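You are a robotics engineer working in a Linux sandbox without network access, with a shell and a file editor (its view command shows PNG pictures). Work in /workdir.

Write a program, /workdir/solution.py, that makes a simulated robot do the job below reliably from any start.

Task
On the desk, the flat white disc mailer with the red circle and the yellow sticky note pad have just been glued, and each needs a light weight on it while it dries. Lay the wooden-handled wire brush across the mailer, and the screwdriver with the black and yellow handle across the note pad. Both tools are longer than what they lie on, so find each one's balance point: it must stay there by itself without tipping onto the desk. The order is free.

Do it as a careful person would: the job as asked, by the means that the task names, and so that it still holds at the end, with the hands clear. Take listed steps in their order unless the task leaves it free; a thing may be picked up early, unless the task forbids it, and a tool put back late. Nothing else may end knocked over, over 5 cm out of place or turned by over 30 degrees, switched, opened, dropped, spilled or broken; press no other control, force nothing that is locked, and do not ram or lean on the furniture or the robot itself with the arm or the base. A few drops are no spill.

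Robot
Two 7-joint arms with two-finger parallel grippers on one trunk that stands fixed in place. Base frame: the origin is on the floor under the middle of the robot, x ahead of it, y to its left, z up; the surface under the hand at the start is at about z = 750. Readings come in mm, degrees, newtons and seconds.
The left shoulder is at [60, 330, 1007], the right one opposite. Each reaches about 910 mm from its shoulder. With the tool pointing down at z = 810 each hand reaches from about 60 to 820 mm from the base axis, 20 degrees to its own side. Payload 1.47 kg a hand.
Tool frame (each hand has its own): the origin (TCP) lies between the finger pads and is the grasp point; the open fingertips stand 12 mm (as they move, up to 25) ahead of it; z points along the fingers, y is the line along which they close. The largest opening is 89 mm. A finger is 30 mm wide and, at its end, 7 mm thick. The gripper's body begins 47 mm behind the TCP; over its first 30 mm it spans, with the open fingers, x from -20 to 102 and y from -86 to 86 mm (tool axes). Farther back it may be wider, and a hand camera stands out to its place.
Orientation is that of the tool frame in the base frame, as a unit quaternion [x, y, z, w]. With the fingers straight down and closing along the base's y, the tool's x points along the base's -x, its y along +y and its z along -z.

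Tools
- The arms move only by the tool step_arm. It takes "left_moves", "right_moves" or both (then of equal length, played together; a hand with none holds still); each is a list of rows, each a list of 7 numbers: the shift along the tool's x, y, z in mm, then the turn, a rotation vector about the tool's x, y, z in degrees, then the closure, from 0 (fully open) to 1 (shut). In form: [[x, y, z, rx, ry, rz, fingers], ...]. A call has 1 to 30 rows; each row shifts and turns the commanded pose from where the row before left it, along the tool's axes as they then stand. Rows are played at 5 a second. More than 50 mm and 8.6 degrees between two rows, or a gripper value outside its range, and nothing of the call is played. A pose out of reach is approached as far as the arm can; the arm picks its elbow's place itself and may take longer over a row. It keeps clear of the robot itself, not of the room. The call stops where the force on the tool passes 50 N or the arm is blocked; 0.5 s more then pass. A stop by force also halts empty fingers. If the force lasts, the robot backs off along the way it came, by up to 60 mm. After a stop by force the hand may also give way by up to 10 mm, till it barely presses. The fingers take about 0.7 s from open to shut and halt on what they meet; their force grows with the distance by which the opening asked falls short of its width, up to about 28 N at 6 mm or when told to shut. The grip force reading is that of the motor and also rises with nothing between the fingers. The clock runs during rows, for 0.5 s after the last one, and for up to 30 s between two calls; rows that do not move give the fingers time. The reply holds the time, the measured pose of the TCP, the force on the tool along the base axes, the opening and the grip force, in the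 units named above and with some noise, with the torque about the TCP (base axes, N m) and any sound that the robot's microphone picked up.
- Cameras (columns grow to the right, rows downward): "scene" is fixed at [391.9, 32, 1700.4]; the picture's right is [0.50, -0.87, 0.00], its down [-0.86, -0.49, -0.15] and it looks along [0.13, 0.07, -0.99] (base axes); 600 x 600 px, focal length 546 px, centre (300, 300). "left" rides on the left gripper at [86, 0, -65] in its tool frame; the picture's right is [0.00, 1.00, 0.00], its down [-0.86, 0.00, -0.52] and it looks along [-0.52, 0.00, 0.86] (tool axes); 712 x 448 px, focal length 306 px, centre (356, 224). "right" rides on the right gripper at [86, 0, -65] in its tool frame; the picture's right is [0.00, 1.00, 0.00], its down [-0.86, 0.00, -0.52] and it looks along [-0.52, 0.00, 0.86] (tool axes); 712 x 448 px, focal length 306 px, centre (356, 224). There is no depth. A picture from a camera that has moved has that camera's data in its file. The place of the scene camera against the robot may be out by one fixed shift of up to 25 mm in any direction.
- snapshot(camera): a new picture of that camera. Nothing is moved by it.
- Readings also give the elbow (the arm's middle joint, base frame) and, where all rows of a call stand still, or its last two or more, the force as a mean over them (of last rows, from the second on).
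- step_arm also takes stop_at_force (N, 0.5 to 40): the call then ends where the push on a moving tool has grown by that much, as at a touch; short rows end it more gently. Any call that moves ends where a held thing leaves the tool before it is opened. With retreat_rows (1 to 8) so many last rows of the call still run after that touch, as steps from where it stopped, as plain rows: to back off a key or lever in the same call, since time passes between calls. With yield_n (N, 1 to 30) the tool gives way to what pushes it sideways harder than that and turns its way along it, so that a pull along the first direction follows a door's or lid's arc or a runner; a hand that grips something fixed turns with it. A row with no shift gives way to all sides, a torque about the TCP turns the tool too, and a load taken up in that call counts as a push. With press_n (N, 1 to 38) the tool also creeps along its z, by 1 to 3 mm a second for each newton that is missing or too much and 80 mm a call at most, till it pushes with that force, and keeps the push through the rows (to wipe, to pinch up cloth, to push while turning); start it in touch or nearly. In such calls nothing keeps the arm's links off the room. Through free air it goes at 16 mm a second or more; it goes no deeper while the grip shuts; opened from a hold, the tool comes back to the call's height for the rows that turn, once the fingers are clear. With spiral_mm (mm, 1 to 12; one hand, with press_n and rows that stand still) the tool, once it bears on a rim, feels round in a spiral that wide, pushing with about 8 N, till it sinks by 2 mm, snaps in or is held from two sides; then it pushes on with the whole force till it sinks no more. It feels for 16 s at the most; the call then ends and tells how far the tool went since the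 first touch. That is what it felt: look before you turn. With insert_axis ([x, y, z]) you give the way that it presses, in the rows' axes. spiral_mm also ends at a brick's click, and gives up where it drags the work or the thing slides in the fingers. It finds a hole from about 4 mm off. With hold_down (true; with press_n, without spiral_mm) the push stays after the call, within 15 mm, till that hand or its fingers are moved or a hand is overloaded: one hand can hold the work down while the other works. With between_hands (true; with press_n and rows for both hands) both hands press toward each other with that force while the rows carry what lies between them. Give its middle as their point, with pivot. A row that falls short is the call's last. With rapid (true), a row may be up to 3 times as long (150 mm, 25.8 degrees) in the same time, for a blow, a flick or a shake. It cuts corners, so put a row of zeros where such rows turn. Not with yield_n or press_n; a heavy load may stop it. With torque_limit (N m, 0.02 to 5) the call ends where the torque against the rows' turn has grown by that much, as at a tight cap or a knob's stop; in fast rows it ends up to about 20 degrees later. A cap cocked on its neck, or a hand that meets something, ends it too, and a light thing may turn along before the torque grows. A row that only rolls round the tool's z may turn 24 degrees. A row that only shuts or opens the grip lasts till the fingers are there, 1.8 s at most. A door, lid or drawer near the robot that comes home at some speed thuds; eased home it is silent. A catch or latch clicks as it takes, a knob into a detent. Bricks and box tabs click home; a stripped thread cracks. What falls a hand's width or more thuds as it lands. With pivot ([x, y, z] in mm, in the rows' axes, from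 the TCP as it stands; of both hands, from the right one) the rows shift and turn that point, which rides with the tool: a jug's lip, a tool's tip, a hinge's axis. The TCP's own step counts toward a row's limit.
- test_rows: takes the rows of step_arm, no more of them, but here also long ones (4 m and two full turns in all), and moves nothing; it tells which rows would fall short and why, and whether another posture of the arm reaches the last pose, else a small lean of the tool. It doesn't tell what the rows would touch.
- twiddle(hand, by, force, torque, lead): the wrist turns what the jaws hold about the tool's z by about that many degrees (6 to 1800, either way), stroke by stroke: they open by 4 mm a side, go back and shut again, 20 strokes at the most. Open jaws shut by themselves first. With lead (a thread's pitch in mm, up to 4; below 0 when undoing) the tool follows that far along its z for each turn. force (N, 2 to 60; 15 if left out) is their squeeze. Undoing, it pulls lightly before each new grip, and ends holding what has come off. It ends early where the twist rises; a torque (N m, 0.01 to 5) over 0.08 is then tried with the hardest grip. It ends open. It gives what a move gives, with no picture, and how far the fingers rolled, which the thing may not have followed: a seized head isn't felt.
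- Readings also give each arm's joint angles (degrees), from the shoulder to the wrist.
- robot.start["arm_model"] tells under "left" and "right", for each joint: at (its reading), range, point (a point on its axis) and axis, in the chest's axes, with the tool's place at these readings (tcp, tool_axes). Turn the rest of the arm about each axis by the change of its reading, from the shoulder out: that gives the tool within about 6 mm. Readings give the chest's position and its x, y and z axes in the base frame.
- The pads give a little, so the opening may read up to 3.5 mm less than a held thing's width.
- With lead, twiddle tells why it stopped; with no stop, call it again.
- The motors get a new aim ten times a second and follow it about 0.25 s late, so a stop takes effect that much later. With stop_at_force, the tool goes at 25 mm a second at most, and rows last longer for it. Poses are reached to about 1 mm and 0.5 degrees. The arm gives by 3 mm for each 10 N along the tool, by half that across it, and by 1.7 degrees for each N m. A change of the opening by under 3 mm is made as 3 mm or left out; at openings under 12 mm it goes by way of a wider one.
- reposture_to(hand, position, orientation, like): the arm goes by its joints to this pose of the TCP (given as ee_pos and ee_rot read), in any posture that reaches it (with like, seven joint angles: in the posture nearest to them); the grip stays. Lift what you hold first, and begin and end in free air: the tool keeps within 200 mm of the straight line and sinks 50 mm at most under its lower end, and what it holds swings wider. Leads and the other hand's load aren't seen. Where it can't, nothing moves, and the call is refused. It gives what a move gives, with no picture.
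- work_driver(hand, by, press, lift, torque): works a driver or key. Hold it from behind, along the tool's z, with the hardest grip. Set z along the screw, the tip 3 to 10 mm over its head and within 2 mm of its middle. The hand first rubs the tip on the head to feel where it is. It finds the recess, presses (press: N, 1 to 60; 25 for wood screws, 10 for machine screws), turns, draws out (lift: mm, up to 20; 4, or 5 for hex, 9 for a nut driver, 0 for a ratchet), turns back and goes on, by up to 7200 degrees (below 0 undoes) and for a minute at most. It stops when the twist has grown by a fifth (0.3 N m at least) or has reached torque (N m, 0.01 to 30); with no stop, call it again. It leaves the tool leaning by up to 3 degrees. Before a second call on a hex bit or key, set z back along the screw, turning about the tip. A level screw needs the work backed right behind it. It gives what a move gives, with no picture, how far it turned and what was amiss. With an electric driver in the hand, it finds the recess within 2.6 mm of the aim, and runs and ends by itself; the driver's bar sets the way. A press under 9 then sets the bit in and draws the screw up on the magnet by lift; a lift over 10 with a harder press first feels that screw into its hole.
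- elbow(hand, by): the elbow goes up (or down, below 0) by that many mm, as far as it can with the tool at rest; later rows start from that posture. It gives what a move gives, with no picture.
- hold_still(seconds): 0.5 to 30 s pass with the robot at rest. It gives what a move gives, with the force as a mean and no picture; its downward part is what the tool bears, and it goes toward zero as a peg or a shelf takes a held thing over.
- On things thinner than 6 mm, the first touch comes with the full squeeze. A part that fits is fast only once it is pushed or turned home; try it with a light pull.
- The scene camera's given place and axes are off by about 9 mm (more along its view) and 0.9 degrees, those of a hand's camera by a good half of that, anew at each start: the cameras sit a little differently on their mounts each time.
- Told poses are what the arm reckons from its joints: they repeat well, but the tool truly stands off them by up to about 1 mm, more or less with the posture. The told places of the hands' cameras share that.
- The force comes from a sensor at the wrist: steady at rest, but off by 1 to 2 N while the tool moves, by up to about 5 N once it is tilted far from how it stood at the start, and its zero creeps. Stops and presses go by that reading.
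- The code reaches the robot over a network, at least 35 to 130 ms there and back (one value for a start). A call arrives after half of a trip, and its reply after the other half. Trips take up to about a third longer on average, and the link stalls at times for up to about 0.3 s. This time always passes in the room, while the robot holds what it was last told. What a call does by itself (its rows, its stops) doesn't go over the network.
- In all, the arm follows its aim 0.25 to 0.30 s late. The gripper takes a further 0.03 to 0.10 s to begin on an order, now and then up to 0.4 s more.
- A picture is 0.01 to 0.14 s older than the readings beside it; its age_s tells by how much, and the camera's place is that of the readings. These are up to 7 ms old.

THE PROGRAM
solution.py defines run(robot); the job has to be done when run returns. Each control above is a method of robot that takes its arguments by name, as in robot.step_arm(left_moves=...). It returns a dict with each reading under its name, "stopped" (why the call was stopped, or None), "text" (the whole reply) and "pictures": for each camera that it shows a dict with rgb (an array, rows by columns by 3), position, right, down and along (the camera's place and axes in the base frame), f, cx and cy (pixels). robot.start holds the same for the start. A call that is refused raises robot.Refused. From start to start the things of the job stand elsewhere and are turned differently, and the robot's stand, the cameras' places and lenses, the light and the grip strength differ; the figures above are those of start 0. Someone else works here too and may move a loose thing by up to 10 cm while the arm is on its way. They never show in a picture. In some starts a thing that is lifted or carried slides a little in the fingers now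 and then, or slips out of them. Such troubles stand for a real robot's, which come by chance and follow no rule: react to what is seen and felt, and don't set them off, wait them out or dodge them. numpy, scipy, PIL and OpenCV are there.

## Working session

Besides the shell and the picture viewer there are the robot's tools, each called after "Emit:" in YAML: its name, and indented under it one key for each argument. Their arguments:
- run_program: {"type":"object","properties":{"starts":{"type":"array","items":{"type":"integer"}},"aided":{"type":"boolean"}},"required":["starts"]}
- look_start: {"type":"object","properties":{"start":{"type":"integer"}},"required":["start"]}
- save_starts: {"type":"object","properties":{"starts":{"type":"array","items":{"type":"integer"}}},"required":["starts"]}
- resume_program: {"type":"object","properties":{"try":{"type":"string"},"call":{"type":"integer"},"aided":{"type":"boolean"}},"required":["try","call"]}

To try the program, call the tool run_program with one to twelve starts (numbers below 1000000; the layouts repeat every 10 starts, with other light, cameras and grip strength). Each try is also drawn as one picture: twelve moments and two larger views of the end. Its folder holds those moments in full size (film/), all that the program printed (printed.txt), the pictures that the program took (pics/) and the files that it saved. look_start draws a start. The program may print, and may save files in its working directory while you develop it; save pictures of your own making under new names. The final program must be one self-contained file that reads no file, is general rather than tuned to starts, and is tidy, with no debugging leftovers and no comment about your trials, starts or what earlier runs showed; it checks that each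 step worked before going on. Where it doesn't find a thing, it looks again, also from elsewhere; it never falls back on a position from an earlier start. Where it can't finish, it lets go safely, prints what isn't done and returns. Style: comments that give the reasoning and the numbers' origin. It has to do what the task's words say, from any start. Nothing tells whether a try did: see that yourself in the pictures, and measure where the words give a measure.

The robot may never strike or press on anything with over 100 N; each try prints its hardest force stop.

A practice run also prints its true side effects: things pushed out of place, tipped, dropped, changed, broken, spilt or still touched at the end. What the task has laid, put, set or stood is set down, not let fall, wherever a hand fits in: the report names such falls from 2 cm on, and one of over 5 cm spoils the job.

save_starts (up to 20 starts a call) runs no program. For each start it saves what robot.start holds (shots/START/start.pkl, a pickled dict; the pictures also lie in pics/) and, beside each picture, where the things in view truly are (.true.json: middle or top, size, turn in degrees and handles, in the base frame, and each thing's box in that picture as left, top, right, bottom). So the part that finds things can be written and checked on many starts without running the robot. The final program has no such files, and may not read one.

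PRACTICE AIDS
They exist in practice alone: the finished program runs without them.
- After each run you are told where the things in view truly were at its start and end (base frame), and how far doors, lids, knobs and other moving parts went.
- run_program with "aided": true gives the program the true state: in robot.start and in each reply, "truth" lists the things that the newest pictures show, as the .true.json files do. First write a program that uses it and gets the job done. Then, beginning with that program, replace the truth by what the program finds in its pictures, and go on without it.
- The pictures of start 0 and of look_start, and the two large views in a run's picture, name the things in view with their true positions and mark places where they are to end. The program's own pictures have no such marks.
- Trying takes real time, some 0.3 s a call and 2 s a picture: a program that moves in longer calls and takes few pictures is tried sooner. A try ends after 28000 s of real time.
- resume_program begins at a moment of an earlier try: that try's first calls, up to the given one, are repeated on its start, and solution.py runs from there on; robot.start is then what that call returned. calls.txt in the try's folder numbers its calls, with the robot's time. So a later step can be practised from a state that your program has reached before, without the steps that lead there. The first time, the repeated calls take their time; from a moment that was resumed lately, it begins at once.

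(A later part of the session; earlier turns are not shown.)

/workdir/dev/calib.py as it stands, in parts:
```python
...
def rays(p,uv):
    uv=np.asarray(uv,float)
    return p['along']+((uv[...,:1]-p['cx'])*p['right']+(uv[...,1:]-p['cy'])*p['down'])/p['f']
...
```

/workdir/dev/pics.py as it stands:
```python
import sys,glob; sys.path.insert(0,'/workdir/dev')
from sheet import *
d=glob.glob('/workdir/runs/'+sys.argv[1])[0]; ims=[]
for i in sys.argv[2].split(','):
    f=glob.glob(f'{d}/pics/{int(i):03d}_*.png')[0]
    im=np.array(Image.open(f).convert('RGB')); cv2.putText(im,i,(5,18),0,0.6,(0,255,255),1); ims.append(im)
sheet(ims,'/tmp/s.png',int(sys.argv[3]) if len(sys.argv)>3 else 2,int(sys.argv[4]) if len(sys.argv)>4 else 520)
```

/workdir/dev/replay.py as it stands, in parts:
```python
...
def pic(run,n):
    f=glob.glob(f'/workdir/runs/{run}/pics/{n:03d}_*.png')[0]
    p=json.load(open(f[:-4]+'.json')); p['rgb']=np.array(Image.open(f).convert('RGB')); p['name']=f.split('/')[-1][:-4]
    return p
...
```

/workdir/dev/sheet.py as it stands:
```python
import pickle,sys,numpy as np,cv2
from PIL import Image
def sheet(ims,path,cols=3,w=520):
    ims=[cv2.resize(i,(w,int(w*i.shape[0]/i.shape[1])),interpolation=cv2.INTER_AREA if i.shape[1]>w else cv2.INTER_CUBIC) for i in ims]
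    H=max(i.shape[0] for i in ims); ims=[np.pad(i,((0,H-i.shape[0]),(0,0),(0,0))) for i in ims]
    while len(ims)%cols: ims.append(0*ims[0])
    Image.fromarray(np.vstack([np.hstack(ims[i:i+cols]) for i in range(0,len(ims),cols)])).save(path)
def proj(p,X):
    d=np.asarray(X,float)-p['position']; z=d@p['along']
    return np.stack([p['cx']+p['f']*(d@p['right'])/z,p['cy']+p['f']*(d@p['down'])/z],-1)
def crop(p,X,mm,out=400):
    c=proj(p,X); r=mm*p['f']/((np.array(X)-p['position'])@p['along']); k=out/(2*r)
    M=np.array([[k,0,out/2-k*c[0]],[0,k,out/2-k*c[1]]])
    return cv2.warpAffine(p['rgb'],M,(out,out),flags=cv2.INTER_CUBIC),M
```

View /tmp/s1.png

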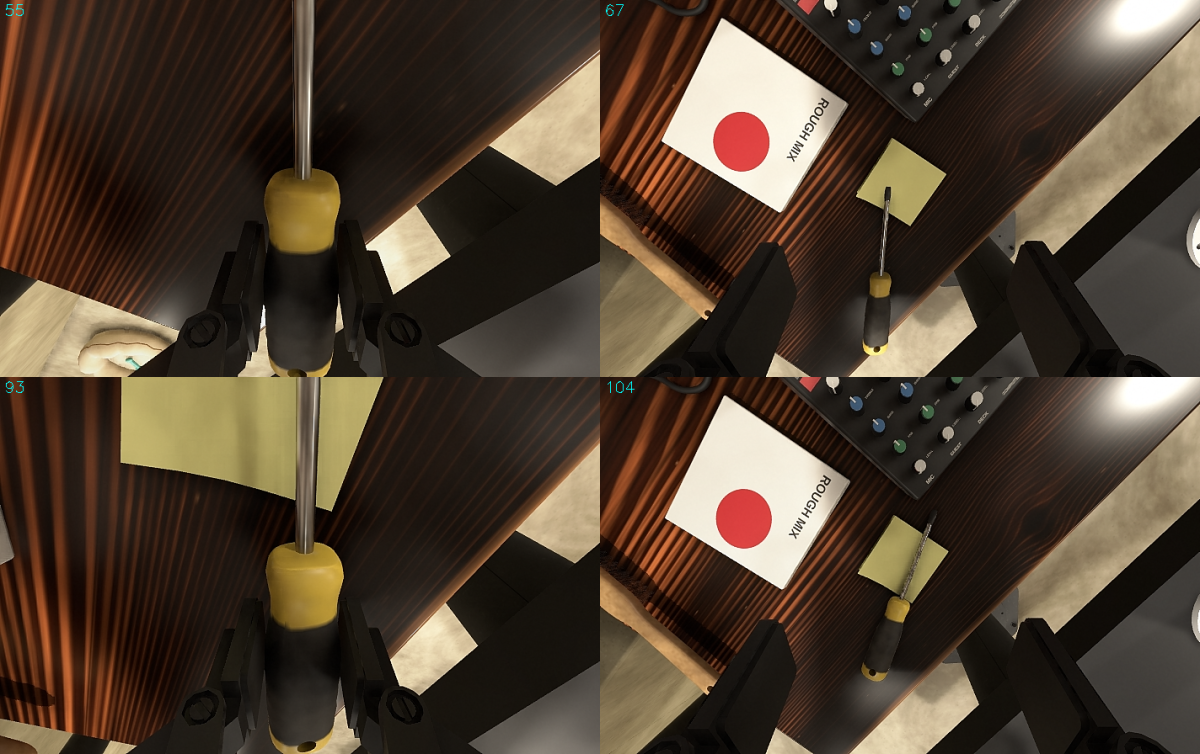

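View /tmp/s2.png

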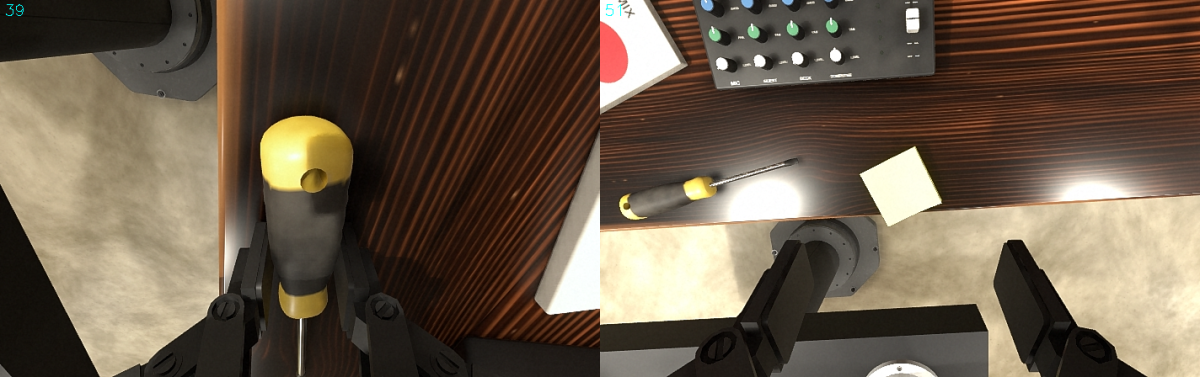

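View /tmp/s3.png

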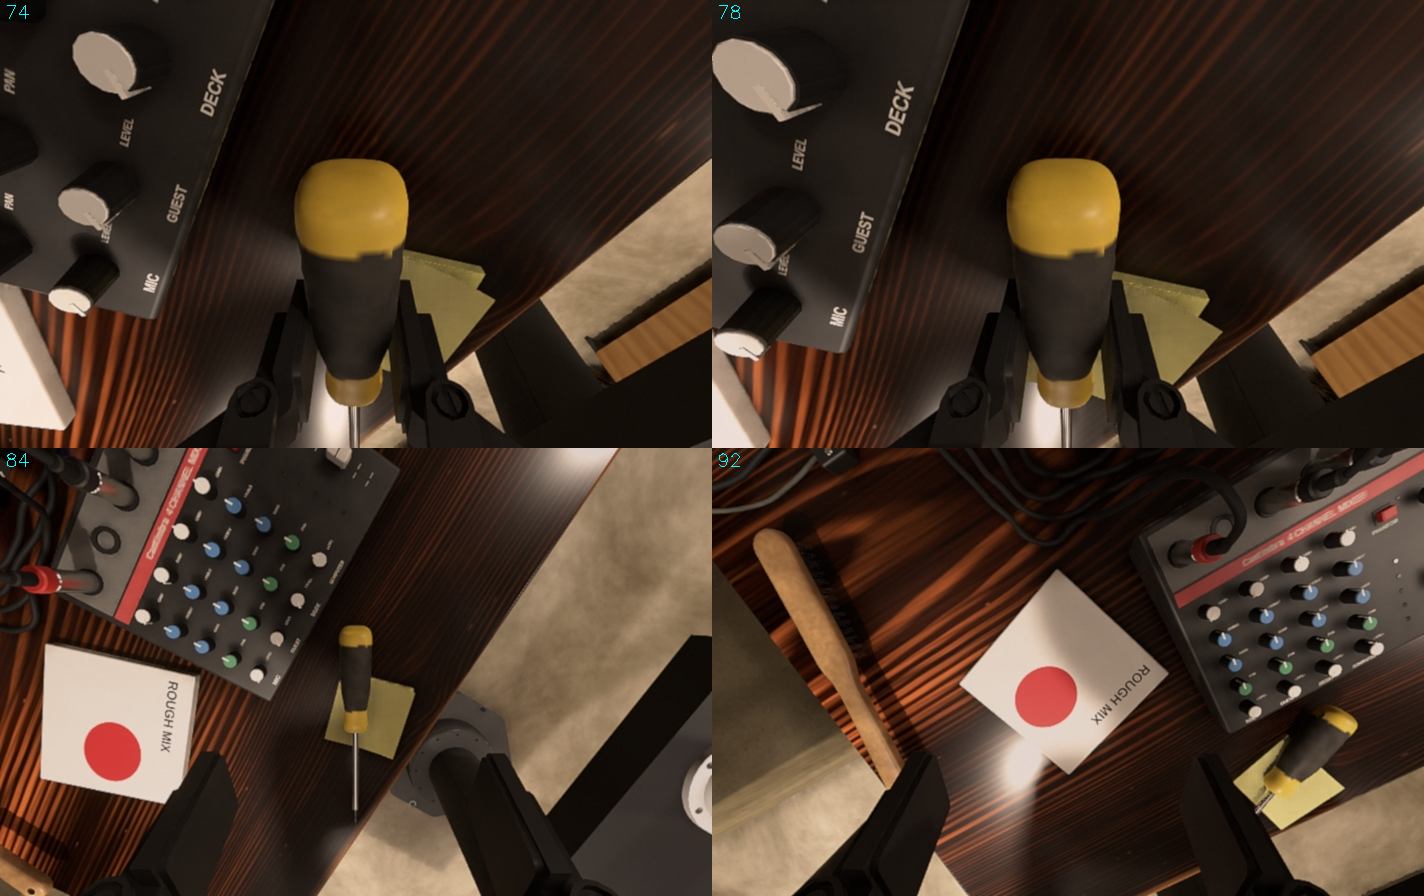

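View /workdir/runs/037_start527332/film.png

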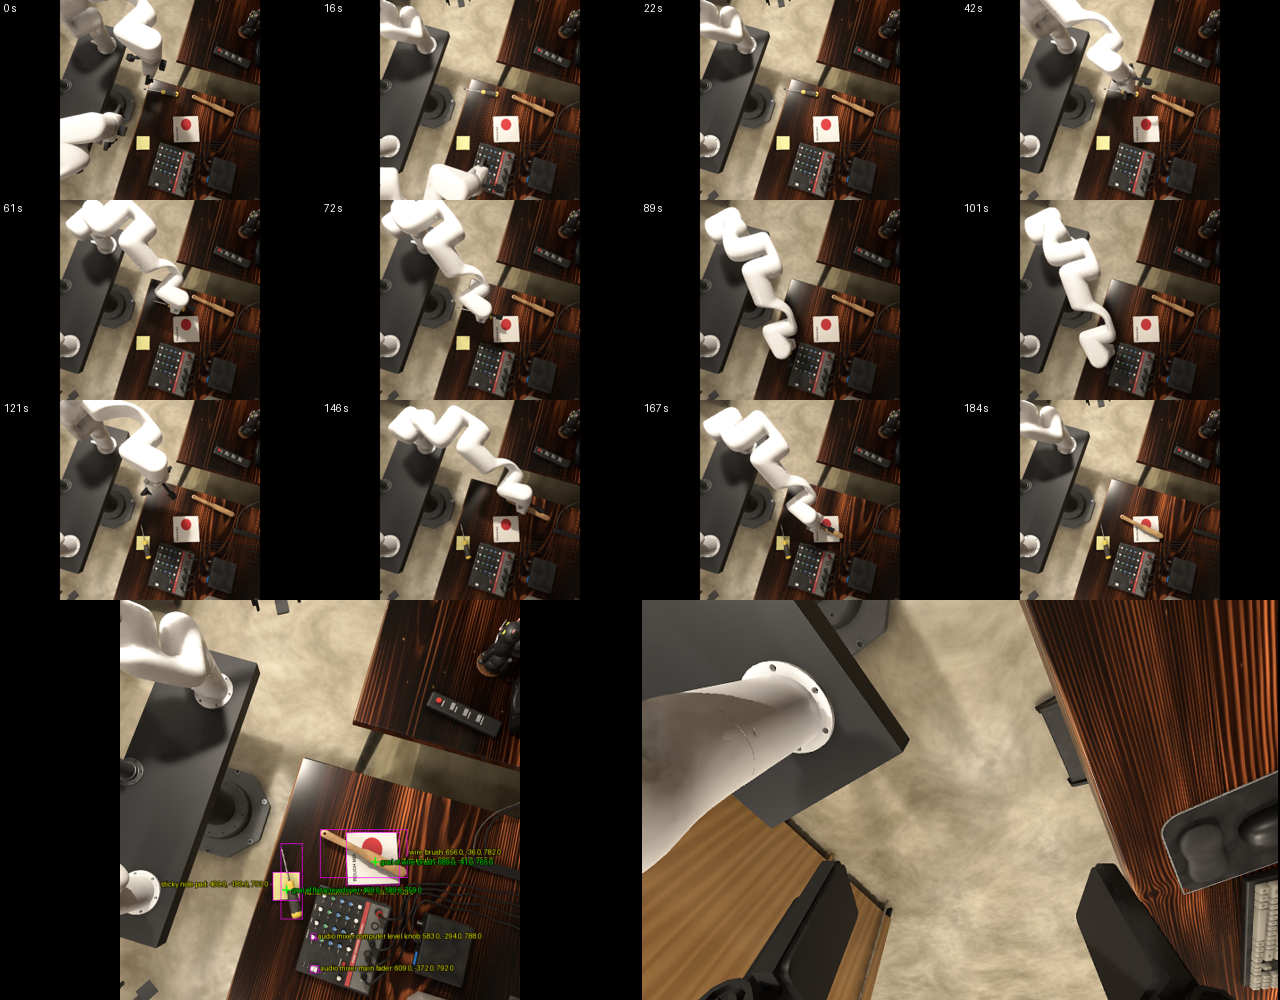

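```bash
cd /workdir && sed -n 420,800p solution.py
```

```text
        fits = [refine(view, rough) for rough in roughs]
        return max((fit for fit in fits if fit.score > least), key=lambda fit: fit.score, default=None)

    best = best_fit(guesses(shape, 3) + ([hint] if hint else []))
    if shape is BRUSH and not (best and best.score > PLAIN):
        best = best_fit([guess for model in FALLEN_BRUSHES for guess in guesses(model, 2)]
                        + ([best] if best else []))
    if shape is MIXER and best:
        best.yaw = wrap(2 * best.yaw) / 2  # the stripe looks the same both ways; the knobs face us
    return best


class SlideWatch:
    """A held tool stands still in the hand camera's pictures, unless it slides in the fingers.
    `drop` is how far it has sunk between them, `sag` how far its lowest point has."""

    def __init__(self, view, tool, grip_x):
        """Note its edges as they show in the view, and where each possible slide would take them."""
        points, normals, colours = outline(view, tool.parts(), 1.5)
        # Each point goes to the best edge within 8 pixels, so that the model's errors drop out.
        nudges = np.arange(-8, 8.5, 0.5)[:, None, None]
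        strength, _ = edge_evidence(view, view.project(points) + nudges * normals, normals, colours, 1.5)
        nudge, plain = nudges[strength.argmax(0), 0] * normals, strength.max(0) >= 0.3 * strength.max()
        drops, slopes = np.array(list(product(range(-4, 30), np.arange(-0.3, 0.31, 0.015)))).T

        def slid(spots):
            sinking = drops[:, None] + np.outer(slopes, tool.local(spots)[:, 0] - grip_x)
            return spots - sinking[..., None] * UP

        self.edges = (view.project(slid(points)) + nudge)[:, plain], normals[plain], colours[plain]
        lowest = slid(np.vstack([part.points for part in tool.parts()]))[..., 2].min(1)
        self.slides = np.c_[drops, tool.position[2] - lowest]
        self.drop = self.sag = 0.0

    def update(self, view):
        strength, _ = edge_evidence(view, *self.edges, 1.5)
        self.drop, self.sag = self.slides[strength.mean(1).argmax()]


# ---------------------------------------------------------------------------------------------
# Planning

class Pose(namedtuple("Pose", "position turn lean bank", defaults=(0, 0))):
    """A hand that points down. `turn` is the direction of its camera's side; `lean` tips the
    fingers toward that side, about the line along which they close, and `bank` across it."""

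    def rotation(self):
        return Rotation.from_euler("ZXY", (self.turn, self.bank, -self.lean), degrees=True).as_matrix() @ DOWN

    def shifted(self, shift):
        return self._replace(position=self.position + shift)

    def at_height(self, z):
        return self.shifted((z - self.position[2]) * UP)


class Grasp(namedtuple("Grasp", "hand x width cost flip lean height")):
    """A hold across a tool at its `x`, with the TCP `height` over its underside; `flip` is 180
    with the camera on the handle's side."""

    def pose(self, tool):
        """Where the lean doesn't give enough reach, the hand banks too. The tool rolls along with
        it, and the brush would topple at about 26 degrees."""
        for bank in (0, 6, -6, 12, -12, 18, -18):
            pose = Pose(tool.at((self.x, 0, self.height)), tool.yaw + self.flip, self.lean, bank)
            if spare_reach(self.hand, pose.at_height(DESK + self.height + HOVER)) > 8:
                break
        return pose


class Obstacle:
    """A part as an upright prism."""

    def __init__(self, part):
        self.sides = ConvexHull(part.points[:, :2]).equations
        self.bottom, self.top = part.points[:, 2].min(), part.points[:, 2].max()

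    def gap(self, points):
        """The least distance of the points from it, seen from above; below 0 inside it."""
        return (points[:, :2] @ self.sides[:, :2].T + self.sides[:, 2]).max(1).min(initial=np.inf)


def obstacles_of(things):
    return [Obstacle(part) for thing in things for part in thing.parts()]


# The fingertips stand 23 mm ahead of the TCP, so at this height they clear the desk by 6. Held
# that deep and carried low, a brush that slips down stays upright between the fingers.
GRIP_HEIGHT = 29
HEADROOM = 10  # between a carried tool and what it passes over
BERTH = 22     # between a carried tool and what it passes by: room for the opened fingers
HOVER = 50     # over a grasp: the fingertips clear the tool, and the camera sees all around it
SLACK = 16     # the open fingers' room round a tool: 8 mm a side, three times a hand camera's error


def shoulder(hand):
    return np.array([60, 330 * SIDES[hand], 1007.0])


def heading(hand, position):
    x, y, _ = position - shoulder(hand)
    return np.degrees(np.arctan2(y, x))


def twist(hand, pose):
    """About what the last joint reads: 0 with the camera away from the shoulder, ends at 175."""
    return wrap(pose.turn - heading(hand, pose.position))


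def spare_reach(hand, pose):
    """How far the arm is from full stretch. By the arm's model the wrist joint lies 247 mm behind
    the TCP and 76 toward the shoulder, and at most 649 from the shoulder."""
    axis = pose.rotation()[:, 2]
    flange = pose.position - 247 * axis - shoulder(hand)
    outward = flange - (flange @ axis) * axis
    return 649 - np.linalg.norm(flange - 76 * outward / np.linalg.norm(outward))


def within_reach(hand, pose):
    """A pose to look from, drawn toward the shoulder as far as need be."""
    inward = -rot_z(heading(hand, pose.position))[:, 0]
    while spare_reach(hand, pose) < 20:
        pose = pose.shifted(10 * inward)
    return pose


@cache
def footprint(shape):
    """Points round a tool, about 15 mm apart."""
    points = []
    for part in shape.parts:
        hull = cv2.approxPolyDP(cv2.convexHull(np.float32(part.points[:, :2])), 1.0, True)[:, 0]
        for a, b in zip(hull, np.roll(hull, -1, 0)):
            points.extend(np.linspace(a, b, int(np.linalg.norm(b - a) / 15) + 1, endpoint=False))
    return np.c_[points, np.zeros(len(points))]


def slant_on_pad(tool, pad):
    """By how much the screwdriver's tip is turned toward the curl, from lying alongside it."""
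    return np.degrees(np.arcsin(np.sin(np.radians(pad.yaw - tool.yaw))))


def is_over(tool, base):
    return np.abs(base.local(tool.balance_point())[:2]).max() < base.shape.parts[0].points.max()


def lies_well(tool, base):
    """Whether the tool's balance point is well inside the base's flat face, clear of any curl:
    the places of places_on(), with some 8 mm and 8 degrees to spare."""
    x, y, _ = base.local(tool.balance_point())
    if base.shape is PAD:
        ahead = x if abs(wrap(tool.yaw - base.yaw)) < 90 else -x
        return -16 < ahead < 28 and 0 < y < 28 and -23 < slant_on_pad(tool, base) < 50
    return max(abs(x), abs(y)) < 40


def places_on(base, shape):
    """Ways to lay the tool across its base, each with a cost."""
    if base.shape is MAILER:
        for yaw in range(0, 360, 10):
            yield Thing.pinned(shape, (shape.balance, 0, 0), base.at(MAILER.top * UP), yaw), 0
        return
    # On the curl the handle would roll or tip onto the desk, so it goes alongside, down the
    # middle of the flat strip (y from -14 to 38). The thin shaft can be turned farther toward the
    # curl than the thick butt. Only the handle bears, and it ends 10 mm past the balance point,
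    # so that point goes 6 mm past the pad's middle; up to 14 more either way still leave it 18
    # from the edge.
    for slant, end, slide in product((-15, -5, 5, 15, 25, 35, 42), (1, -1), (0, -7, 7, -14, 14)):
        yaw = base.yaw + 90 - end * (90 + slant)
        spot = base.at((slide, 13 + abs(slant) / 14, PAD.top))
        cost = ((slant - 10) / 7) ** 2 + (slide / 3) ** 2
        yield Thing.pinned(shape, (shape.balance - 6, 0, 0), spot, yaw), cost


def on_desk(thing, others, margin):
    """Whether the thing's weight is that far inside the desk's edges, if the mixer tells them."""
    places = [other.local(thing.balance_point()) for other in others if other.shape is MIXER]
    return all(x > DESK_FRONT + margin and y < DESK_LEFT - margin for x, y, _ in places)


def route(tool, goal, grip_x, others):
    """A carried tool's lowest way to the goal, and its underside's height on it. The way is a list
    of legs, and each of those a list of stops between which no part moves over 25 mm."""
    pivot = (grip_x, 0, 0)
    rim = np.vstack([footprint(tool.shape), pivot + box((-15, 15), (-31, 31), [0])])  # with the fingers
    ends = np.vstack([tool.at(rim), goal.at(rim)])
    # The berth is narrower for a thing that the tool begins or ends close to.
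    berths = {obstacle: np.clip(obstacle.gap(ends) - 4, 0, BERTH)
              for obstacle in obstacles_of(others) if obstacle.bottom < DESK + 100}

    def leg(first, last):
        way, turn = last.at(pivot) - first.at(pivot), wrap(last.yaw - first.yaw)
        travel = np.linalg.norm(way) + np.radians(abs(turn)) * np.abs(rim - pivot).max()
        return [Thing.pinned(tool.shape, pivot, first.at(pivot) + share * way, first.yaw + share * turn)
                for share in np.linspace(0, 1, int(travel / 25) + 2)[1:]]

    def through(*corners):
        legs = [leg(*pair) for pair in zip(corners, corners[1:])]
        swept = np.vstack([ends] + [stop.at(rim) for stops in legs for stop in stops])
        tops = [obstacle.top for obstacle, berth in berths.items() if obstacle.gap(swept) < berth]
        return legs, max(tops, default=DESK) + HEADROOM

    # It goes straight and turns all along. If that takes it over more than the bases, it turns on
    # one spot instead, on the line or beside it.
    best, way = through(tool, goal), goal.at(pivot) - tool.at(pivot)
    across = np.cross(UP, way) / (np.linalg.norm(way) + 1)
    for aside, share in product((0, 30, -30, 60, -60), (0, 0.25, 0.5, 0.75, 1, -0.25, -0.5)):
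        if best[1] <= DESK + 22 + HEADROOM:
            break
        spot = tool.at(pivot) + share * way + aside * across
        turning = [Thing.pinned(tool.shape, pivot, spot, end.yaw) for end in (tool, goal)]
        if all(on_desk(each, others, 30) for each in turning):
            best = min(best, through(tool, *turning, goal), key=lambda option: option[1])
    return best


def rests(tool, base, others):
    """Where the tool can be laid, each with a cost: on its base or, as a last resort, on the desk
    on the way there, where another grasp or the other hand can take it over."""
    way = (base.position - tool.balance_point()) * (1, 1, 0)
    foot = np.array([*tool.position[:2], DESK])
    places = list(places_on(base, tool.shape))
    places += [(Thing(tool.shape, foot + share * way, tool.yaw), 600 - 200 * share)
               for share in (0, 0.15, 0.3, 0.45, 0.6)]
    rim, around, under = footprint(tool.shape), obstacles_of(others), obstacles_of([base])
    for place, cost in places:
        shunned = around if place.position[2] > DESK else around + under
        room = min((obstacle.gap(place.at(rim)) for obstacle in shunned), default=np.inf)
        cost += 0.5 * np.clip(18 - room, 0, 60) ** 2  # touching costs 160, 12 mm overlap 450
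        yield place, cost + 0.08 * abs(wrap(place.yaw - tool.yaw))


def crowding(pose, opening, obstacles):
    """By how many mm the hand comes closer than 3 to the things that stand as high as it."""
    half = opening / 2
    # (xs, y, z) in the tool frame: the fingers' tips, ribs and links, the body with its camera, the wrist
    sections = (((-15, 0, 15), half + 7, 23), ((-10, 10), half + 14, 11), ((-14, 14), half + 30, -20),
                ((-20, 40, 102), half + 45, -47), ((-50, 50), 50, -150))
    hand = np.vstack([box(xs, (-y, y), [z]) for xs, y, z in sections]) @ pose.rotation().T + pose.position
    return sum(max(0, 3 - obstacle.gap(hand[hand[:, 2] < obstacle.top])) for obstacle in obstacles)


def strain(grasp, tool, obstacles):
    """What it costs the arm to hold the tool there and to hover over it; infinite if it can't."""
    pose = grasp.pose(tool)
    spare = spare_reach(grasp.hand, pose.shifted(HOVER * UP))
    wrist = abs(twist(grasp.hand, pose))
    if spare < 6 or wrist > 145:
        return np.inf
    return (max(0, 25 - spare) + 0.3 * max(0, wrist - 90) + 8 * abs(pose.bank)
            + 3 * crowding(pose, grasp.width + SLACK, obstacles))


def all_grasps(tool):
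    """A lean lengthens the reach; beyond 24 degrees the wrist would come down to the high desk.
    On the thin shaft, the camera has to be on the handle's side to see a slide."""
    return [Grasp(hand, x, width, cost, flip, lean, GRIP_HEIGHT) for hand, (x, width, cost), flip, lean
            in product(SIDES, tool.shape.grips, (0, 180), (0, 8, 16, 24)) if flip or width > 10]


def choose(tool, base, others, grasps):
    """The cheapest pair of one of the grasps and a place to lay the tool."""
    obstacles = obstacles_of(others + [base])
    options = sorted(rests(tool, base, others), key=lambda option: option[1])

    @cache
    def carrying(place):
        return 0.5 * (route(tool, place, tool.shape.grips[0][0], others + [base])[1] - DESK - 20)

    best, least = None, np.inf
    for grasp in grasps:
        picking = grasp.cost + 0.04 * grasp.lean ** 2 + strain(grasp, tool, obstacles)
        start = grasp.pose(tool)
        for place, laying in options:
            if picking + laying >= least:
                break
            end = grasp.pose(place)
            swing = heading(grasp.hand, end.position) - heading(grasp.hand, start.position)
            if abs(twist(grasp.hand, end) - twist(grasp.hand, start) + swing) > 180:
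                continue  # the wrist would have to turn the tool the long way round
            cost = picking + laying + strain(grasp, place, obstacles)
            if cost < least and cost + carrying(place) < least:
                best, least = (grasp, place), cost + carrying(place)
    if best is None:
        raise Trouble(f"no hand can get at the {tool.shape.name}")
    return best


# ---------------------------------------------------------------------------------------------
# Moving

# A touch: well above the 1 to 2 N by which the force reading is off while the hand moves.
TOUCH = 4.0
CLEAR_HEIGHT = DESK + 220  # from here up, the fingers are above the high desk and the mixer's leads
PAUSE = [[0] * 6] * 2      # two still rows, in which the arm or the fingers catch up


class Arm:
    """One arm with its fingers and its camera."""

    def __init__(self, robot, hand):
        self.robot, self.hand, self.readings = robot, hand, robot.start
        self.opening = OPEN
        self.mount_error, self.cast = np.zeros(3), 0.0
        self.parked = False
        side = SIDES[hand]
        # Parked, the arm is out of the scene camera's view of the desk and its own camera faces
        # the floor. It comes in through `gate`, well above and beside the high desk on the left
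        # (top at z = 955). The joint angles are those of the postures with the elbow on top.
        self.home = Pose(np.array([280.0, 450 * side, 1080]), -60 * side), (-29, -43, 0, 134, 0, 89, -89)
        self.gate = Pose(np.array([470.0, 100 * side, 1030]), -29 * side), (29, 0, 0, 108, 0, 72, 0)

    def read(self, name):
        return self.readings[f"{self.hand}_{name}"]

    def frame(self):
        return np.array(self.read("ee_pos"), float), Rotation.from_quat(self.read("ee_rot")).as_matrix()

    def pose(self):
        """The measured pose, its turn counted the way the last joint is wound."""
        position, rotation = self.frame()
        turn, bank, tilt = Rotation.from_matrix(rotation @ DOWN).as_euler("ZXY", degrees=True)
        wound = heading(self.hand, position) + SIDES[self.hand] * self.read("joint angles")[6]
        return Pose(position, wound + wrap(turn - wound), -tilt, bank)

    def holds(self):
        if self.readings.get("stopped"):  # fingers that have just lost a thing are still closing
            self.play(PAUSE)
        return self.opening == 0 and self.read("grip_width") > 2

    def play(self, steps, **limits):
        """Play rows of any number at the present opening; tell why they stopped, if they did."""
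        rows = [[*map(float, step), 1 - self.opening / OPEN] for step in steps]
        for first in range(0, len(rows), 30):
            self.readings = self.robot.step_arm(**{f"{self.hand}_moves": rows[first:first + 30]}, **limits)
            if self.readings["stopped"]:
                return self.readings["stopped"]
        return None

    def steps_to(self, goal, pace):
        """A straight way at `pace` mm a row."""
        start, rotation = self.pose(), self.frame()[1]
        way = goal.position - start.position
        goal = goal._replace(turn=heading(self.hand, goal.position) + twist(self.hand, goal))
        angles = np.subtract(goal[1:], start[1:])
        count = int(max(np.linalg.norm(way) / pace, np.linalg.norm(angles) / min(7, 2 + pace / 6))) + 1
        steps = []
        for share in np.arange(1, count + 1) / count:
            after = Pose(None, *(start[1:] + share * angles)).rotation()
            spin = Rotation.from_matrix(rotation.T @ after).as_rotvec(degrees=True)
            steps.append([*(way / count) @ rotation, *spin])
            rotation = after
        return steps + PAUSE

    def move(self, goal, pace=35):
        if self.parked:
            self.reposture(*self.gate)
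            self.parked = False
        stopped = self.play(self.steps_to(goal, pace))
        if stopped or np.linalg.norm(self.pose().position - goal.position) > 6:
            raise Trouble(f"the {self.hand} hand did not arrive ({stopped or 'out of reach'})")

    def lower(self, goal, pace, force=TOUCH):
        """Go down until a touch or the goal; tell how far above the goal that left the hand."""
        self.play(self.steps_to(goal, pace), stop_at_force=force)
        return self.pose().position[2] - goal.position[2]

    def grip(self, opening):
        self.opening = opening
        self.play(PAUSE)

    def reposture(self, pose, joints):
        orientation = Rotation.from_matrix(pose.rotation()).as_quat()
        try:
            self.readings = self.robot.reposture_to(hand=self.hand, position=pose.position.tolist(),
                                                    orientation=orientation.tolist(), like=list(joints))
        except self.robot.Refused:  # any posture will do, then
            self.play(self.steps_to(pose, 35))
        if self.readings["stopped"]:
            raise Trouble(f"the {self.hand} arm was stopped ({self.readings['stopped']})")
```

```bash
cd /workdir && sed -n 800,1160p solution.py
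```

```text
    def rise(self, height=CLEAR_HEIGHT):
        """Go straight up to that height, or as nearly straight as the reach allows. The fingers
        open with the next move."""
        pose = self.pose()
        if pose.position[2] < height - 5:
            self.play(self.steps_to(within_reach(self.hand, pose.at_height(height)), 25))
        self.opening = OPEN

    def park(self):
        if not self.parked:
            self.rise()
            self.play(self.steps_to(self.gate[0], 35))
            self.reposture(*self.home)
            self.parked = True

    def prepare(self):
        """Park from the start pose, and set the camera right."""
        self.rise(self.home[0].position[2])
        self.reposture(*self.home)
        self.parked = True
        self.calibrate()

    def touch_down(self, height):
        """Lower the held tool till it bears, and tell how far the TCP is then over the height at
        which it should. At 1.2 mm a row the stop's delay adds no more than about 5 N."""
        # A tool that has slid askew touches early. 10 N then turn it level between the fingers.
        for force in (TOUCH, 10):
            if self.holds() and self.pose().position[2] > height + 4:
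                self.lower(self.pose().at_height(height - 4), pace=1.2, force=force)
        return self.pose().position[2] - height

    def let_go(self):
        """Open by 4 mm a side, as wider fingers would meet the pad's curl, and draw back."""
        self.grip(min(OPEN, self.read("grip_width") + 8))
        self.play(self.steps_to(self.pose().shifted(HOVER * UP), 8))

    def get_free(self):
        """After trouble: set down whatever is still held, where it is."""
        if self.holds():
            self.touch_down(DESK + GRIP_HEIGHT)
            self.let_go()

    def look(self):
        picture = self.robot.snapshot(camera=self.hand)["pictures"][self.hand]
        position, rotation = self.frame()
        view = View(picture, rotation @ self.mount_error, self.cast)
        view.hide(finger_parts(position, rotation, self.read("grip_width")))
        return view

    def calibrate(self):
        """The camera sits off its told place by some 3 mm across its view and 6 along it. Within
        about five times that, find the shift that puts the fingers' outlines where the picture
        shows them, and take the camera's colour cast from their tint."""
        view, (position, rotation) = self.look(), self.frame()
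        # Rows: two across the line of sight to the fingertips, and one along it.
        axes = Rotation.from_euler("y", 45, degrees=True).as_matrix()
        best = 0.45  # the fingers fit with 0.6 or more, other edges hardly as well as this
        for guess in product((-8, 0, 8), (-8, 0, 8), (-16, 0, 16)):
            error = guess @ axes
            for reach, span in ((4, 3), (1.5, 2), (0.5, 1.5)):
                fingers = finger_parts(position - rotation @ error, rotation, self.read("grip_width"))
                points, normals, _ = outline(view, fingers, 1.5)
                steps = grid(reach, reach, 2 * reach) @ axes
                pixels = view.project(points - (steps @ rotation.T)[:, None])
                fits = view.silhouette(pixels, normals, span).mean(1)
                error = error + steps[fits.argmax()]
            if fits.max() > best:
                best, self.mount_error = fits.max(), error
                plates = view.mask(part for part in fingers if part.colour) > 0
                self.cast = np.median(view.tint[plates], 0) - FINGER_TINT


# ---------------------------------------------------------------------------------------------
# The job

LOOK_LEAN = 20  # turns the slanted hand camera to look nearly straight down
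GOES = 18       # in all: a slippery tool may be lost several times in a row


class Worker:
    def __init__(self, robot):
        self.robot = robot
        self.arms = {hand: Arm(robot, hand) for hand in SIDES}
        self.known = {}                 # by name, where each thing was last seen
        self.scene_error = np.zeros(3)  # how far the scene camera is off its told place
        self.curl_lead = 0.0            # by how much the pad's known curl has fitted best so far
        self.misses = []                # (tool, x) of each grip that failed

    def others(self, *things):
        names = [thing.shape.name for thing in things]
        return [thing for name, thing in self.known.items() if name not in names]

    def use(self, hand):
        """That arm, with the other one out of its way."""
        for arm in self.arms.values():
            if arm.hand != hand:
                arm.park()
        return self.arms[hand]

    def plan(self, tool, base):
        """A grasp and a place. A grip that has failed twice, as the tool lies, is not tried again."""
        failed = [x for earlier, x in self.misses if same_place(tool, earlier)]
        grasps = [grasp for grasp in all_grasps(tool) if failed.count(grasp.x) < 2]
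        return choose(tool, base, self.others(tool, base), grasps)

    def plausible(self, thing):
        """Rule out patches of floor, and the mailer's corners, which pass for an overexposed pad:
        the real one's middle can't come closer to the mailer's than 113 mm."""
        mailer = self.known.get(MAILER.name)
        if thing.shape is PAD and mailer and np.linalg.norm(thing.position - mailer.position) < 90:
            return False
        return on_desk(thing, self.others(thing), -10)

    def spot(self, view, shape, hint=None):
        """Find the thing in the view and note where it is."""
        thing = find(view, shape, hint, self.plausible)
        if thing is None:
            return None
        if shape is PAD:
            thing = replace(turned_like(thing, self.known.get(PAD.name, thing)), score=thing.score)
        if shape in BASES:
            # A tool lies on its base or on the desk: slide it along the line of sight to that height.
            base = self.known.get(BASES[shape].name)
            floor = DESK + (base.shape.top if base and is_over(thing, base) else 0)
            sight = thing.position - view.position
            place = thing.position + sight * (floor - thing.position[2]) / sight[2]
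            thing = refine(view, replace(thing, position=place))
        self.known[shape.name] = thing
        return thing

    def scene(self):
        for arm in self.arms.values():
            arm.park()
        return View(self.robot.snapshot(camera="scene")["pictures"]["scene"], self.scene_error)

    def survey(self):
        """Look over the desk; tell which tools are seen on their bases. Each thing that is found
        is blanked out, so that it neither spoils the fit of its base nor passes for another."""
        view, seen = self.scene(), {}
        for shape in (SCREWDRIVER, BRUSH, MAILER, PAD):
            seen[shape] = self.spot(view, shape)
            if seen[shape]:
                view.hide(part for part in seen[shape].parts() if part.colour)
        return [tool for tool, base in BASES.items()
                if seen[tool] and seen[base] and is_over(seen[tool], seen[base])]

    def look_down(self, place, hand=None, turn=None):
        arm = self.use(hand or ("left" if place[1] > 0 else "right"))
        turn = heading(arm.hand, place) if turn is None else turn
        arm.rise()
        arm.move(within_reach(arm.hand, Pose(place, turn, LOOK_LEAN).at_height(CLEAR_HEIGHT)))
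        return arm.look()

    def inspect(self, shape, hand=None, turn=None):
        """Find the thing with a hand camera: where it was last seen, else all over the desk."""
        hint = self.known.get(shape.name)
        thing = hint and self.spot(self.look_down(hint.at(shape.middle), hand, turn), shape, hint)
        for y, x in product((-380, -130, 100), (400, 640)):
            if not thing:
                hint = self.spot(self.look_down(np.array([x, y, DESK])), shape)
                thing = hint and self.spot(self.look_down(hint.at(shape.middle)), shape, hint)
        if not thing:
            self.known.pop(shape.name, None)
            raise Trouble(f"the {shape.name} is nowhere to be seen")
        return thing

    def take_bearings(self):
        """Set the cameras right: the hands' by their fingers, the scene's by the mixer."""
        for arm in self.arms.values():
            arm.prepare()
        rough = self.spot(self.scene(), MIXER)
        exact = self.inspect(MIXER, turn=0)
        if rough and np.linalg.norm(exact.position - rough.position) < 70:
            self.scene_error = exact.position - rough.position

    def find_curl(self, arm, pad):
        """Which of the pad's sides is curled shows only from close by and at a slant. Look from
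        one side after another till one answer fits clearly best."""
        options, totals = [], np.array([self.curl_lead, 0, 0, 0])
        obstacles = obstacles_of(self.others(pad))
        for aside in (0, 70, -70):
            turn = heading(arm.hand, pad.position) + aside
            pose = Pose(pad.position + rot_z(turn) @ (35, 0, 85), turn)
            while crowding(pose, OPEN, obstacles):
                pose = pose.shifted(20 * UP)
            arm.move(within_reach(arm.hand, pose))
            view = arm.look()
            view.hide(self.known[SCREWDRIVER.name].parts())
            pad = self.spot(view, PAD, pad) or pad  # with the curl on a wrong side, it may not fit
            fits = [refine(view, twin) for twin in twins(pad)]
            if max(fit.score for fit in fits) > FOUND:
                options, totals = fits, totals + [fit.score for fit in fits]
                if np.diff(np.sort(totals))[-1] > 0.06:
                    break
        if not options:
            raise Trouble("the note pad does not show from close by")
        self.curl_lead = min(np.diff(np.sort(totals))[-1], 0.05)  # a clear look can still overrule it
        self.known[PAD.name] = options[totals.argmax()]
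        return self.known[PAD.name]

    def reach_for(self, shape, base):
        """Hover over the tool till two looks agree on its place. Tell how to grip it, where it is
        and where to lay it."""
        tool, agreed = self.known[shape.name], False
        for _ in range(6):
            grasp, place = self.plan(tool, base)
            arm, hover = self.use(grasp.hand), grasp.pose(tool).shifted(HOVER * UP)
            if np.linalg.norm((arm.pose().position - hover.position)[:2]) > 150:
                arm.rise()
                arm.move(within_reach(arm.hand, hover.at_height(CLEAR_HEIGHT)))
            arm.opening = grasp.width + SLACK
            arm.move(hover, pace=25)
            if agreed:
                return grasp, tool, place
            seen = find(arm.look(), shape, tool, self.plausible)
            if not (seen and same_place(seen, tool, 25)):  # from so close, a part may pass for another
                seen = self.inspect(shape, arm.hand, hover.turn)
            tool, agreed = seen, same_place(seen, tool) and seen.shape.grips == tool.shape.grips
        raise Trouble(f"the {shape.name} is seen in another place at every look")

    def take_hold(self, grasp, tool):
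        """Come down round the tool and grip it; tell the grasp as it came out."""
        arm = self.arms[grasp.hand]
        self.misses.append((tool, grasp.x))  # till it has worked
        short = arm.lower(grasp.pose(tool), pace=5)
        if short > 8:  # higher, the pads would miss the screwdriver's widest part
            raise Trouble(f"the fingers met something on the way down to the {tool.shape.name}")
        if arm.readings["stopped"]:  # a finger stands on a base, and reaches 2 mm farther as it shuts
            grasp = grasp._replace(height=grasp.height + short + 3)
            arm.move(grasp.pose(tool))
        arm.grip(0)
        if not -5 < arm.read("grip_width") - grasp.width < 10:  # a tool that lies aslant is wider
            raise Trouble(f"the fingers did not close on the {tool.shape.name} as planned")
        self.misses.pop()
        return grasp._replace(width=arm.read("grip_width"))

    def carry(self, grasp, tool, goal, watch):
        """Take the held tool to above the goal, and return the views on the way. A tool that has
        slid down would shove light things along unfelt, so near them it is looked at after each
        step, and raised by as much as it sags."""
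        arm, rim, obstacles = self.arms[grasp.hand], footprint(tool.shape), obstacles_of(self.others(tool))
        legs, height = route(tool, goal, grasp.x, self.others(tool))

        def in_the_open(stop):
            return all(obstacle.top > height or obstacle.gap(stop.at(rim)) > BERTH for obstacle in obstacles)

        stops = [stop for leg in legs for stop, after in zip(leg, leg[1:] + [None])
                 if after is None or not in_the_open(after)]
        views = []
        for stop in [tool] + stops:
            lifted = replace(stop, position=np.array([*stop.position[:2], height + watch.sag]))
            arm.move(grasp.pose(lifted), pace=7 if stop is tool else 14)
            self.known[tool.shape.name] = stop
            views.append(arm.look())
            watch.update(views[-1])
            views[-1].hide(lifted.parts())
            # Past a drop of 14 the pads hold only its top edge. A lesser slide calls for a new grip
            # only in the open: put down half on a base, the brush would topple.
            if (abs(arm.read("grip_width") - grasp.width) > 5 or watch.drop > 14
                    or watch.sag > (6 if in_the_open(stop) else 30)):
                raise Trouble(f"the {tool.shape.name} slid in the fingers")
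            if height + watch.sag > lifted.position[2] + 2:
                arm.move(grasp.pose(lifted).at_height(height + watch.sag + grasp.height), pace=7)
        return views

    def moved_to(self, base, views):
        """Where the base has gone, if anywhere, by the last of the views that shows it. A held
        tool hides much of it, so what counts is a far better fit than at its known place."""
        for view in reversed(views):
            score = refine(view, base).score
            moved = find(view, base.shape, base, self.plausible, 0.1 + 1.5 * score)
            if moved or score > 0.12:
                return moved
        return None

    def bring(self, grasp, tool, place, base):
        """Carry the tool to its place, following the base if that was moved, and set it down."""
        arm = self.arms[grasp.hand]
        watch = SlideWatch(arm.look(), tool, grasp.x)
        views = self.carry(grasp, tool, place, watch)
        for _ in range(3):
            moved = is_over(place, base) and self.moved_to(base, views)
            if not moved:
                break
            base = self.known[base.shape.name] = moved
            _, goal = choose(place, base, self.others(tool, base), [grasp])
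            views, place = self.carry(grasp, place, goal, watch), goal
        excess = arm.touch_down(place.position[2] + grasp.height)
        watch.update(arm.look())
        # It bears within 2 mm of where it should. Let go on something higher, it could roll anywhere.
        if excess > max(watch.sag, 0) + 6 and arm.holds():
            self.carry(grasp, place, tool, watch)
            raise Trouble(f"something lay where the {tool.shape.name} was to go")
        arm.let_go()

    def verify(self, shape, hand=None, turn=None):
        """Look whether the tool lies on its base by itself."""
        tool, base = self.known[shape.name], self.known[BASES[shape].name]
        view = self.look_down(tool.at(shape.middle), hand, turn)
        tool = self.spot(view, shape, tool)
        if tool:
            view.hide(tool.parts())
        base = self.spot(view, base.shape, base)
        if not (tool and base and lies_well(tool, base)):
            raise Trouble(f"the {shape.name} is not seen to lie well")

    def lay(self, shape):
        """One go at laying one tool."""
        tool, base = (self.known.get(each.name) or self.inspect(each) for each in (shape, BASES[shape]))
        grasp, _ = self.plan(tool, base)
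        base = self.inspect(base.shape, grasp.hand)
        if base.shape is PAD:
            base = self.find_curl(self.use(grasp.hand), base)
        if not lies_well(self.inspect(shape, grasp.hand, grasp.pose(tool).turn), base):
            grasp, tool, place = self.reach_for(shape, base)
            self.bring(self.take_hold(grasp, tool), tool, place, base)
        self.verify(shape, grasp.hand, grasp.pose(self.known[shape.name]).turn)

    def attempt(self, step, *arguments):
        """Tell whether the step worked; if not, say why and get the hands free."""
        try:
            step(*arguments)
            return True
        except Trouble as trouble:
            print(f"Setback: {trouble}.")
            for arm in self.arms.values():
                arm.get_free()
            return False

    def review(self, undone):
        """Survey the desk. A laid tool that doesn't show on its base gets a closer look, and
        counts as undone again if that fails too."""
        shown = self.survey()
        undone += [tool for tool in BASES if tool not in undone + shown and not self.attempt(self.verify, tool)]

    def work(self):
        """Lay the tools; tell which are left undone. They take turns after three goes, as one may
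        be in the other's way."""
        undone = list(BASES)
        self.attempt(self.take_bearings)
        self.attempt(self.review, undone)
        for go in range(GOES):
            tool = undone[go // 3 % len(undone)]
            if self.attempt(self.lay, tool):
                undone.remove(tool)
            self.attempt(self.review, undone)
            if not undone:
                break
        for arm in self.arms.values():
            self.attempt(arm.park)
        return undone


def run(robot):
    undone = Worker(robot).work()
    for tool, base in BASES.items():
        print(f"{'Not done' if tool in undone else 'Done'}: the {tool.name} across the {base.name}.")
```

```bash
cd /workdir && cat dev/replay.py | head -40; python3 dev/pics.py 037_start527332 84,92,95,133 2 712
```

```text
"""Views of an unaided run from its pics folder (no finger masks unless given)."""
import sys,glob,json,numpy as np; sys.path.insert(0,'/workdir/dev')
from PIL import Image
def pic(run,n):
    f=glob.glob(f'/workdir/runs/{run}/pics/{n:03d}_*.png')[0]
    p=json.load(open(f[:-4]+'.json')); p['rgb']=np.array(Image.open(f).convert('RGB')); p['name']=f.split('/')[-1][:-4]
    return p
def numbers(run): return sorted({int(f.split('/')[-1][:3]) for f in glob.glob(f'/workdir/runs/{run}/pics/*.png')})
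import pickle
from scipy.spatial.transform import Rotation
def mount(start,hand):
    S=pickle.load(open(f'/workdir/shots/{start}/start.pkl','rb')); p=S['pictures'][hand]
    R=Rotation.from_quat(S[hand+'_ee_rot']).as_matrix(); A=np.array([p[k] for k in('right','down','along')])
    return (np.array(p['position'])-S[hand+'_ee_pos'])@R, A@R
def tcp(p,mt):
    A=np.array([p[k] for k in('right','down','along')]); R=Rotation.from_matrix(A.T@mt[1]).as_matrix()
    return np.array(p['position'])-R@mt[0],R
class Fake:
    def __init__(s,p,mt,hand,w=88.7):
        pos,R=tcp(p,mt); s.p=p; s.hand=hand
        s.start={hand+'_ee_pos':pos,hand+'_ee_rot':Rotation.from_matrix(R).as_quat(),hand+'_grip_width':w}
    def snapshot(s,camera): return {'pictures':{camera:s.p}}
```

View /tmp/s.png

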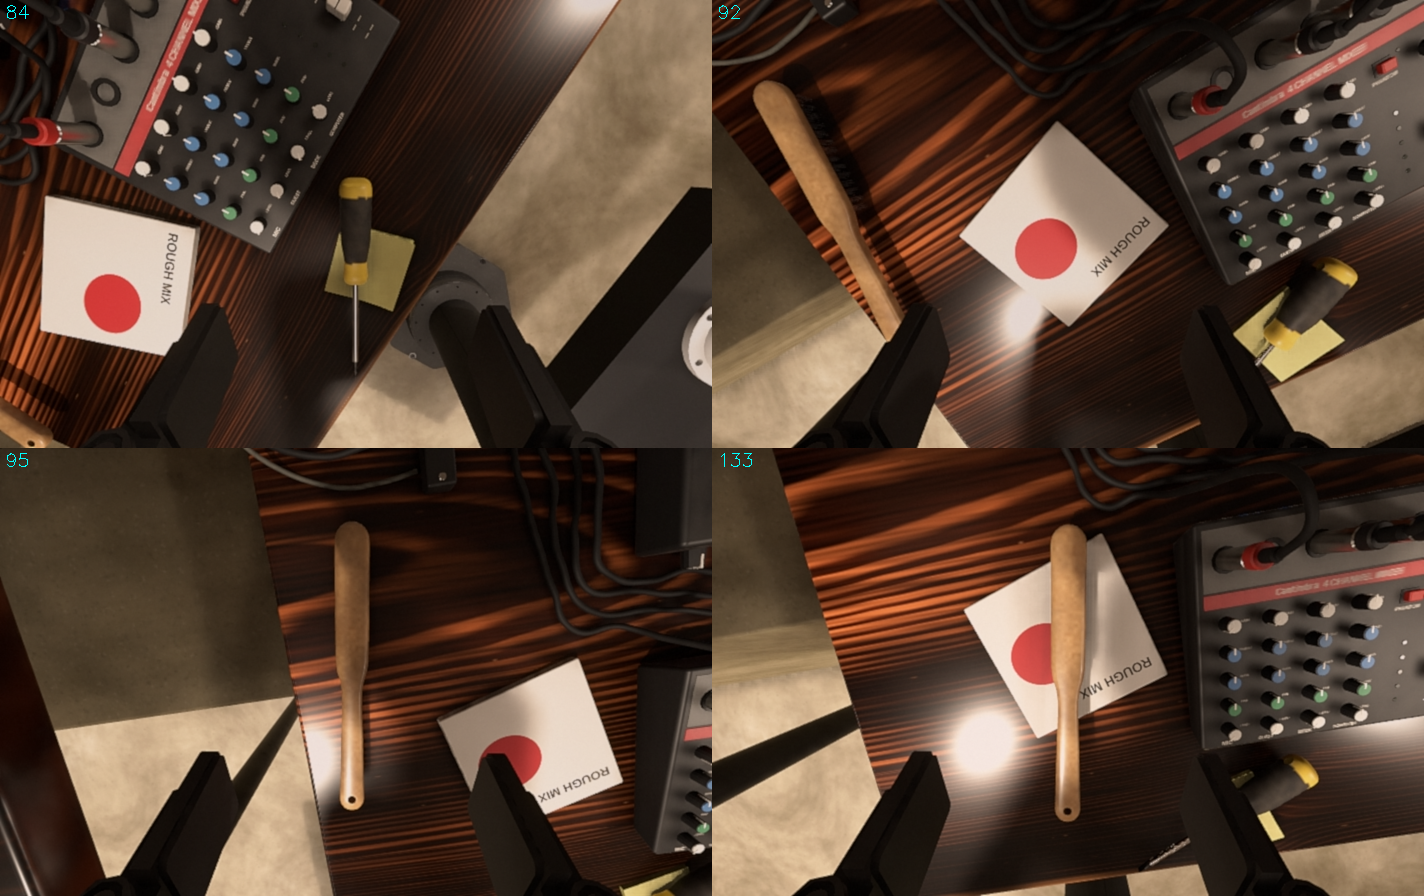

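```bash
cd /workdir && python3 - <<'E'
import sys; sys.path.insert(0,'dev')
from replay import *
run='037_start527332'
def tri(obs):
    A=np.zeros((3,3)); b=np.zeros(3); rays=[]
    for n,(u,v) in obs.items():
        p=pic(run,n); d=np.array(p['along'])+(u+.5-p['cx'])/p['f']*np.array(p['right'])+(v+.5-p['cy'])/p['f']*np.array(p['down']); d/=np.linalg.norm(d)
        M=np.eye(3)-np.outer(d,d); A+=M; b+=M@p['position']; rays.append((M,np.array(p['position'])))
    x=np.linalg.solve(A,b); return x.round(1),[round(float(np.linalg.norm(M@(x-o))),1) for M,o in rays]
print('tip',tri({84:(356,376),133:(429,421)}))
print('butt cap',tri({84:(356,188),92:(626,275),133:(591,325)}))
print('mailer corner (762)',tri({84:(199,223),92:(456,225),133:(454,226)}))
print('mailer corner (762)',tri({84:(46,196),92:(346,121),133:(390,86)}))
print('pad corner',tri({84:(325,292),92:(521,334)}))
E
cmp solution.py runs/037_start527332/solution.py && echo "solution.py is the tried one"
```

```text
tip (array([417.7, -74.3, 771.1]), [1.7, 1.7])
butt cap (array([ 516.5, -244.9,  784.2]), [2.9, 2.7, 1.3])
mailer corner (762) (array([ 633.5, -131.7,  758. ]), [4.1, 2.4, 2.1])
mailer corner (762) (array([773.6, -86.1, 763.9]), [0.4, 1.1, 1.0])
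pad corner (array([ 490.5, -135.2,  760.5]), [0.1, 0.1])
solution.py is the tried one
```

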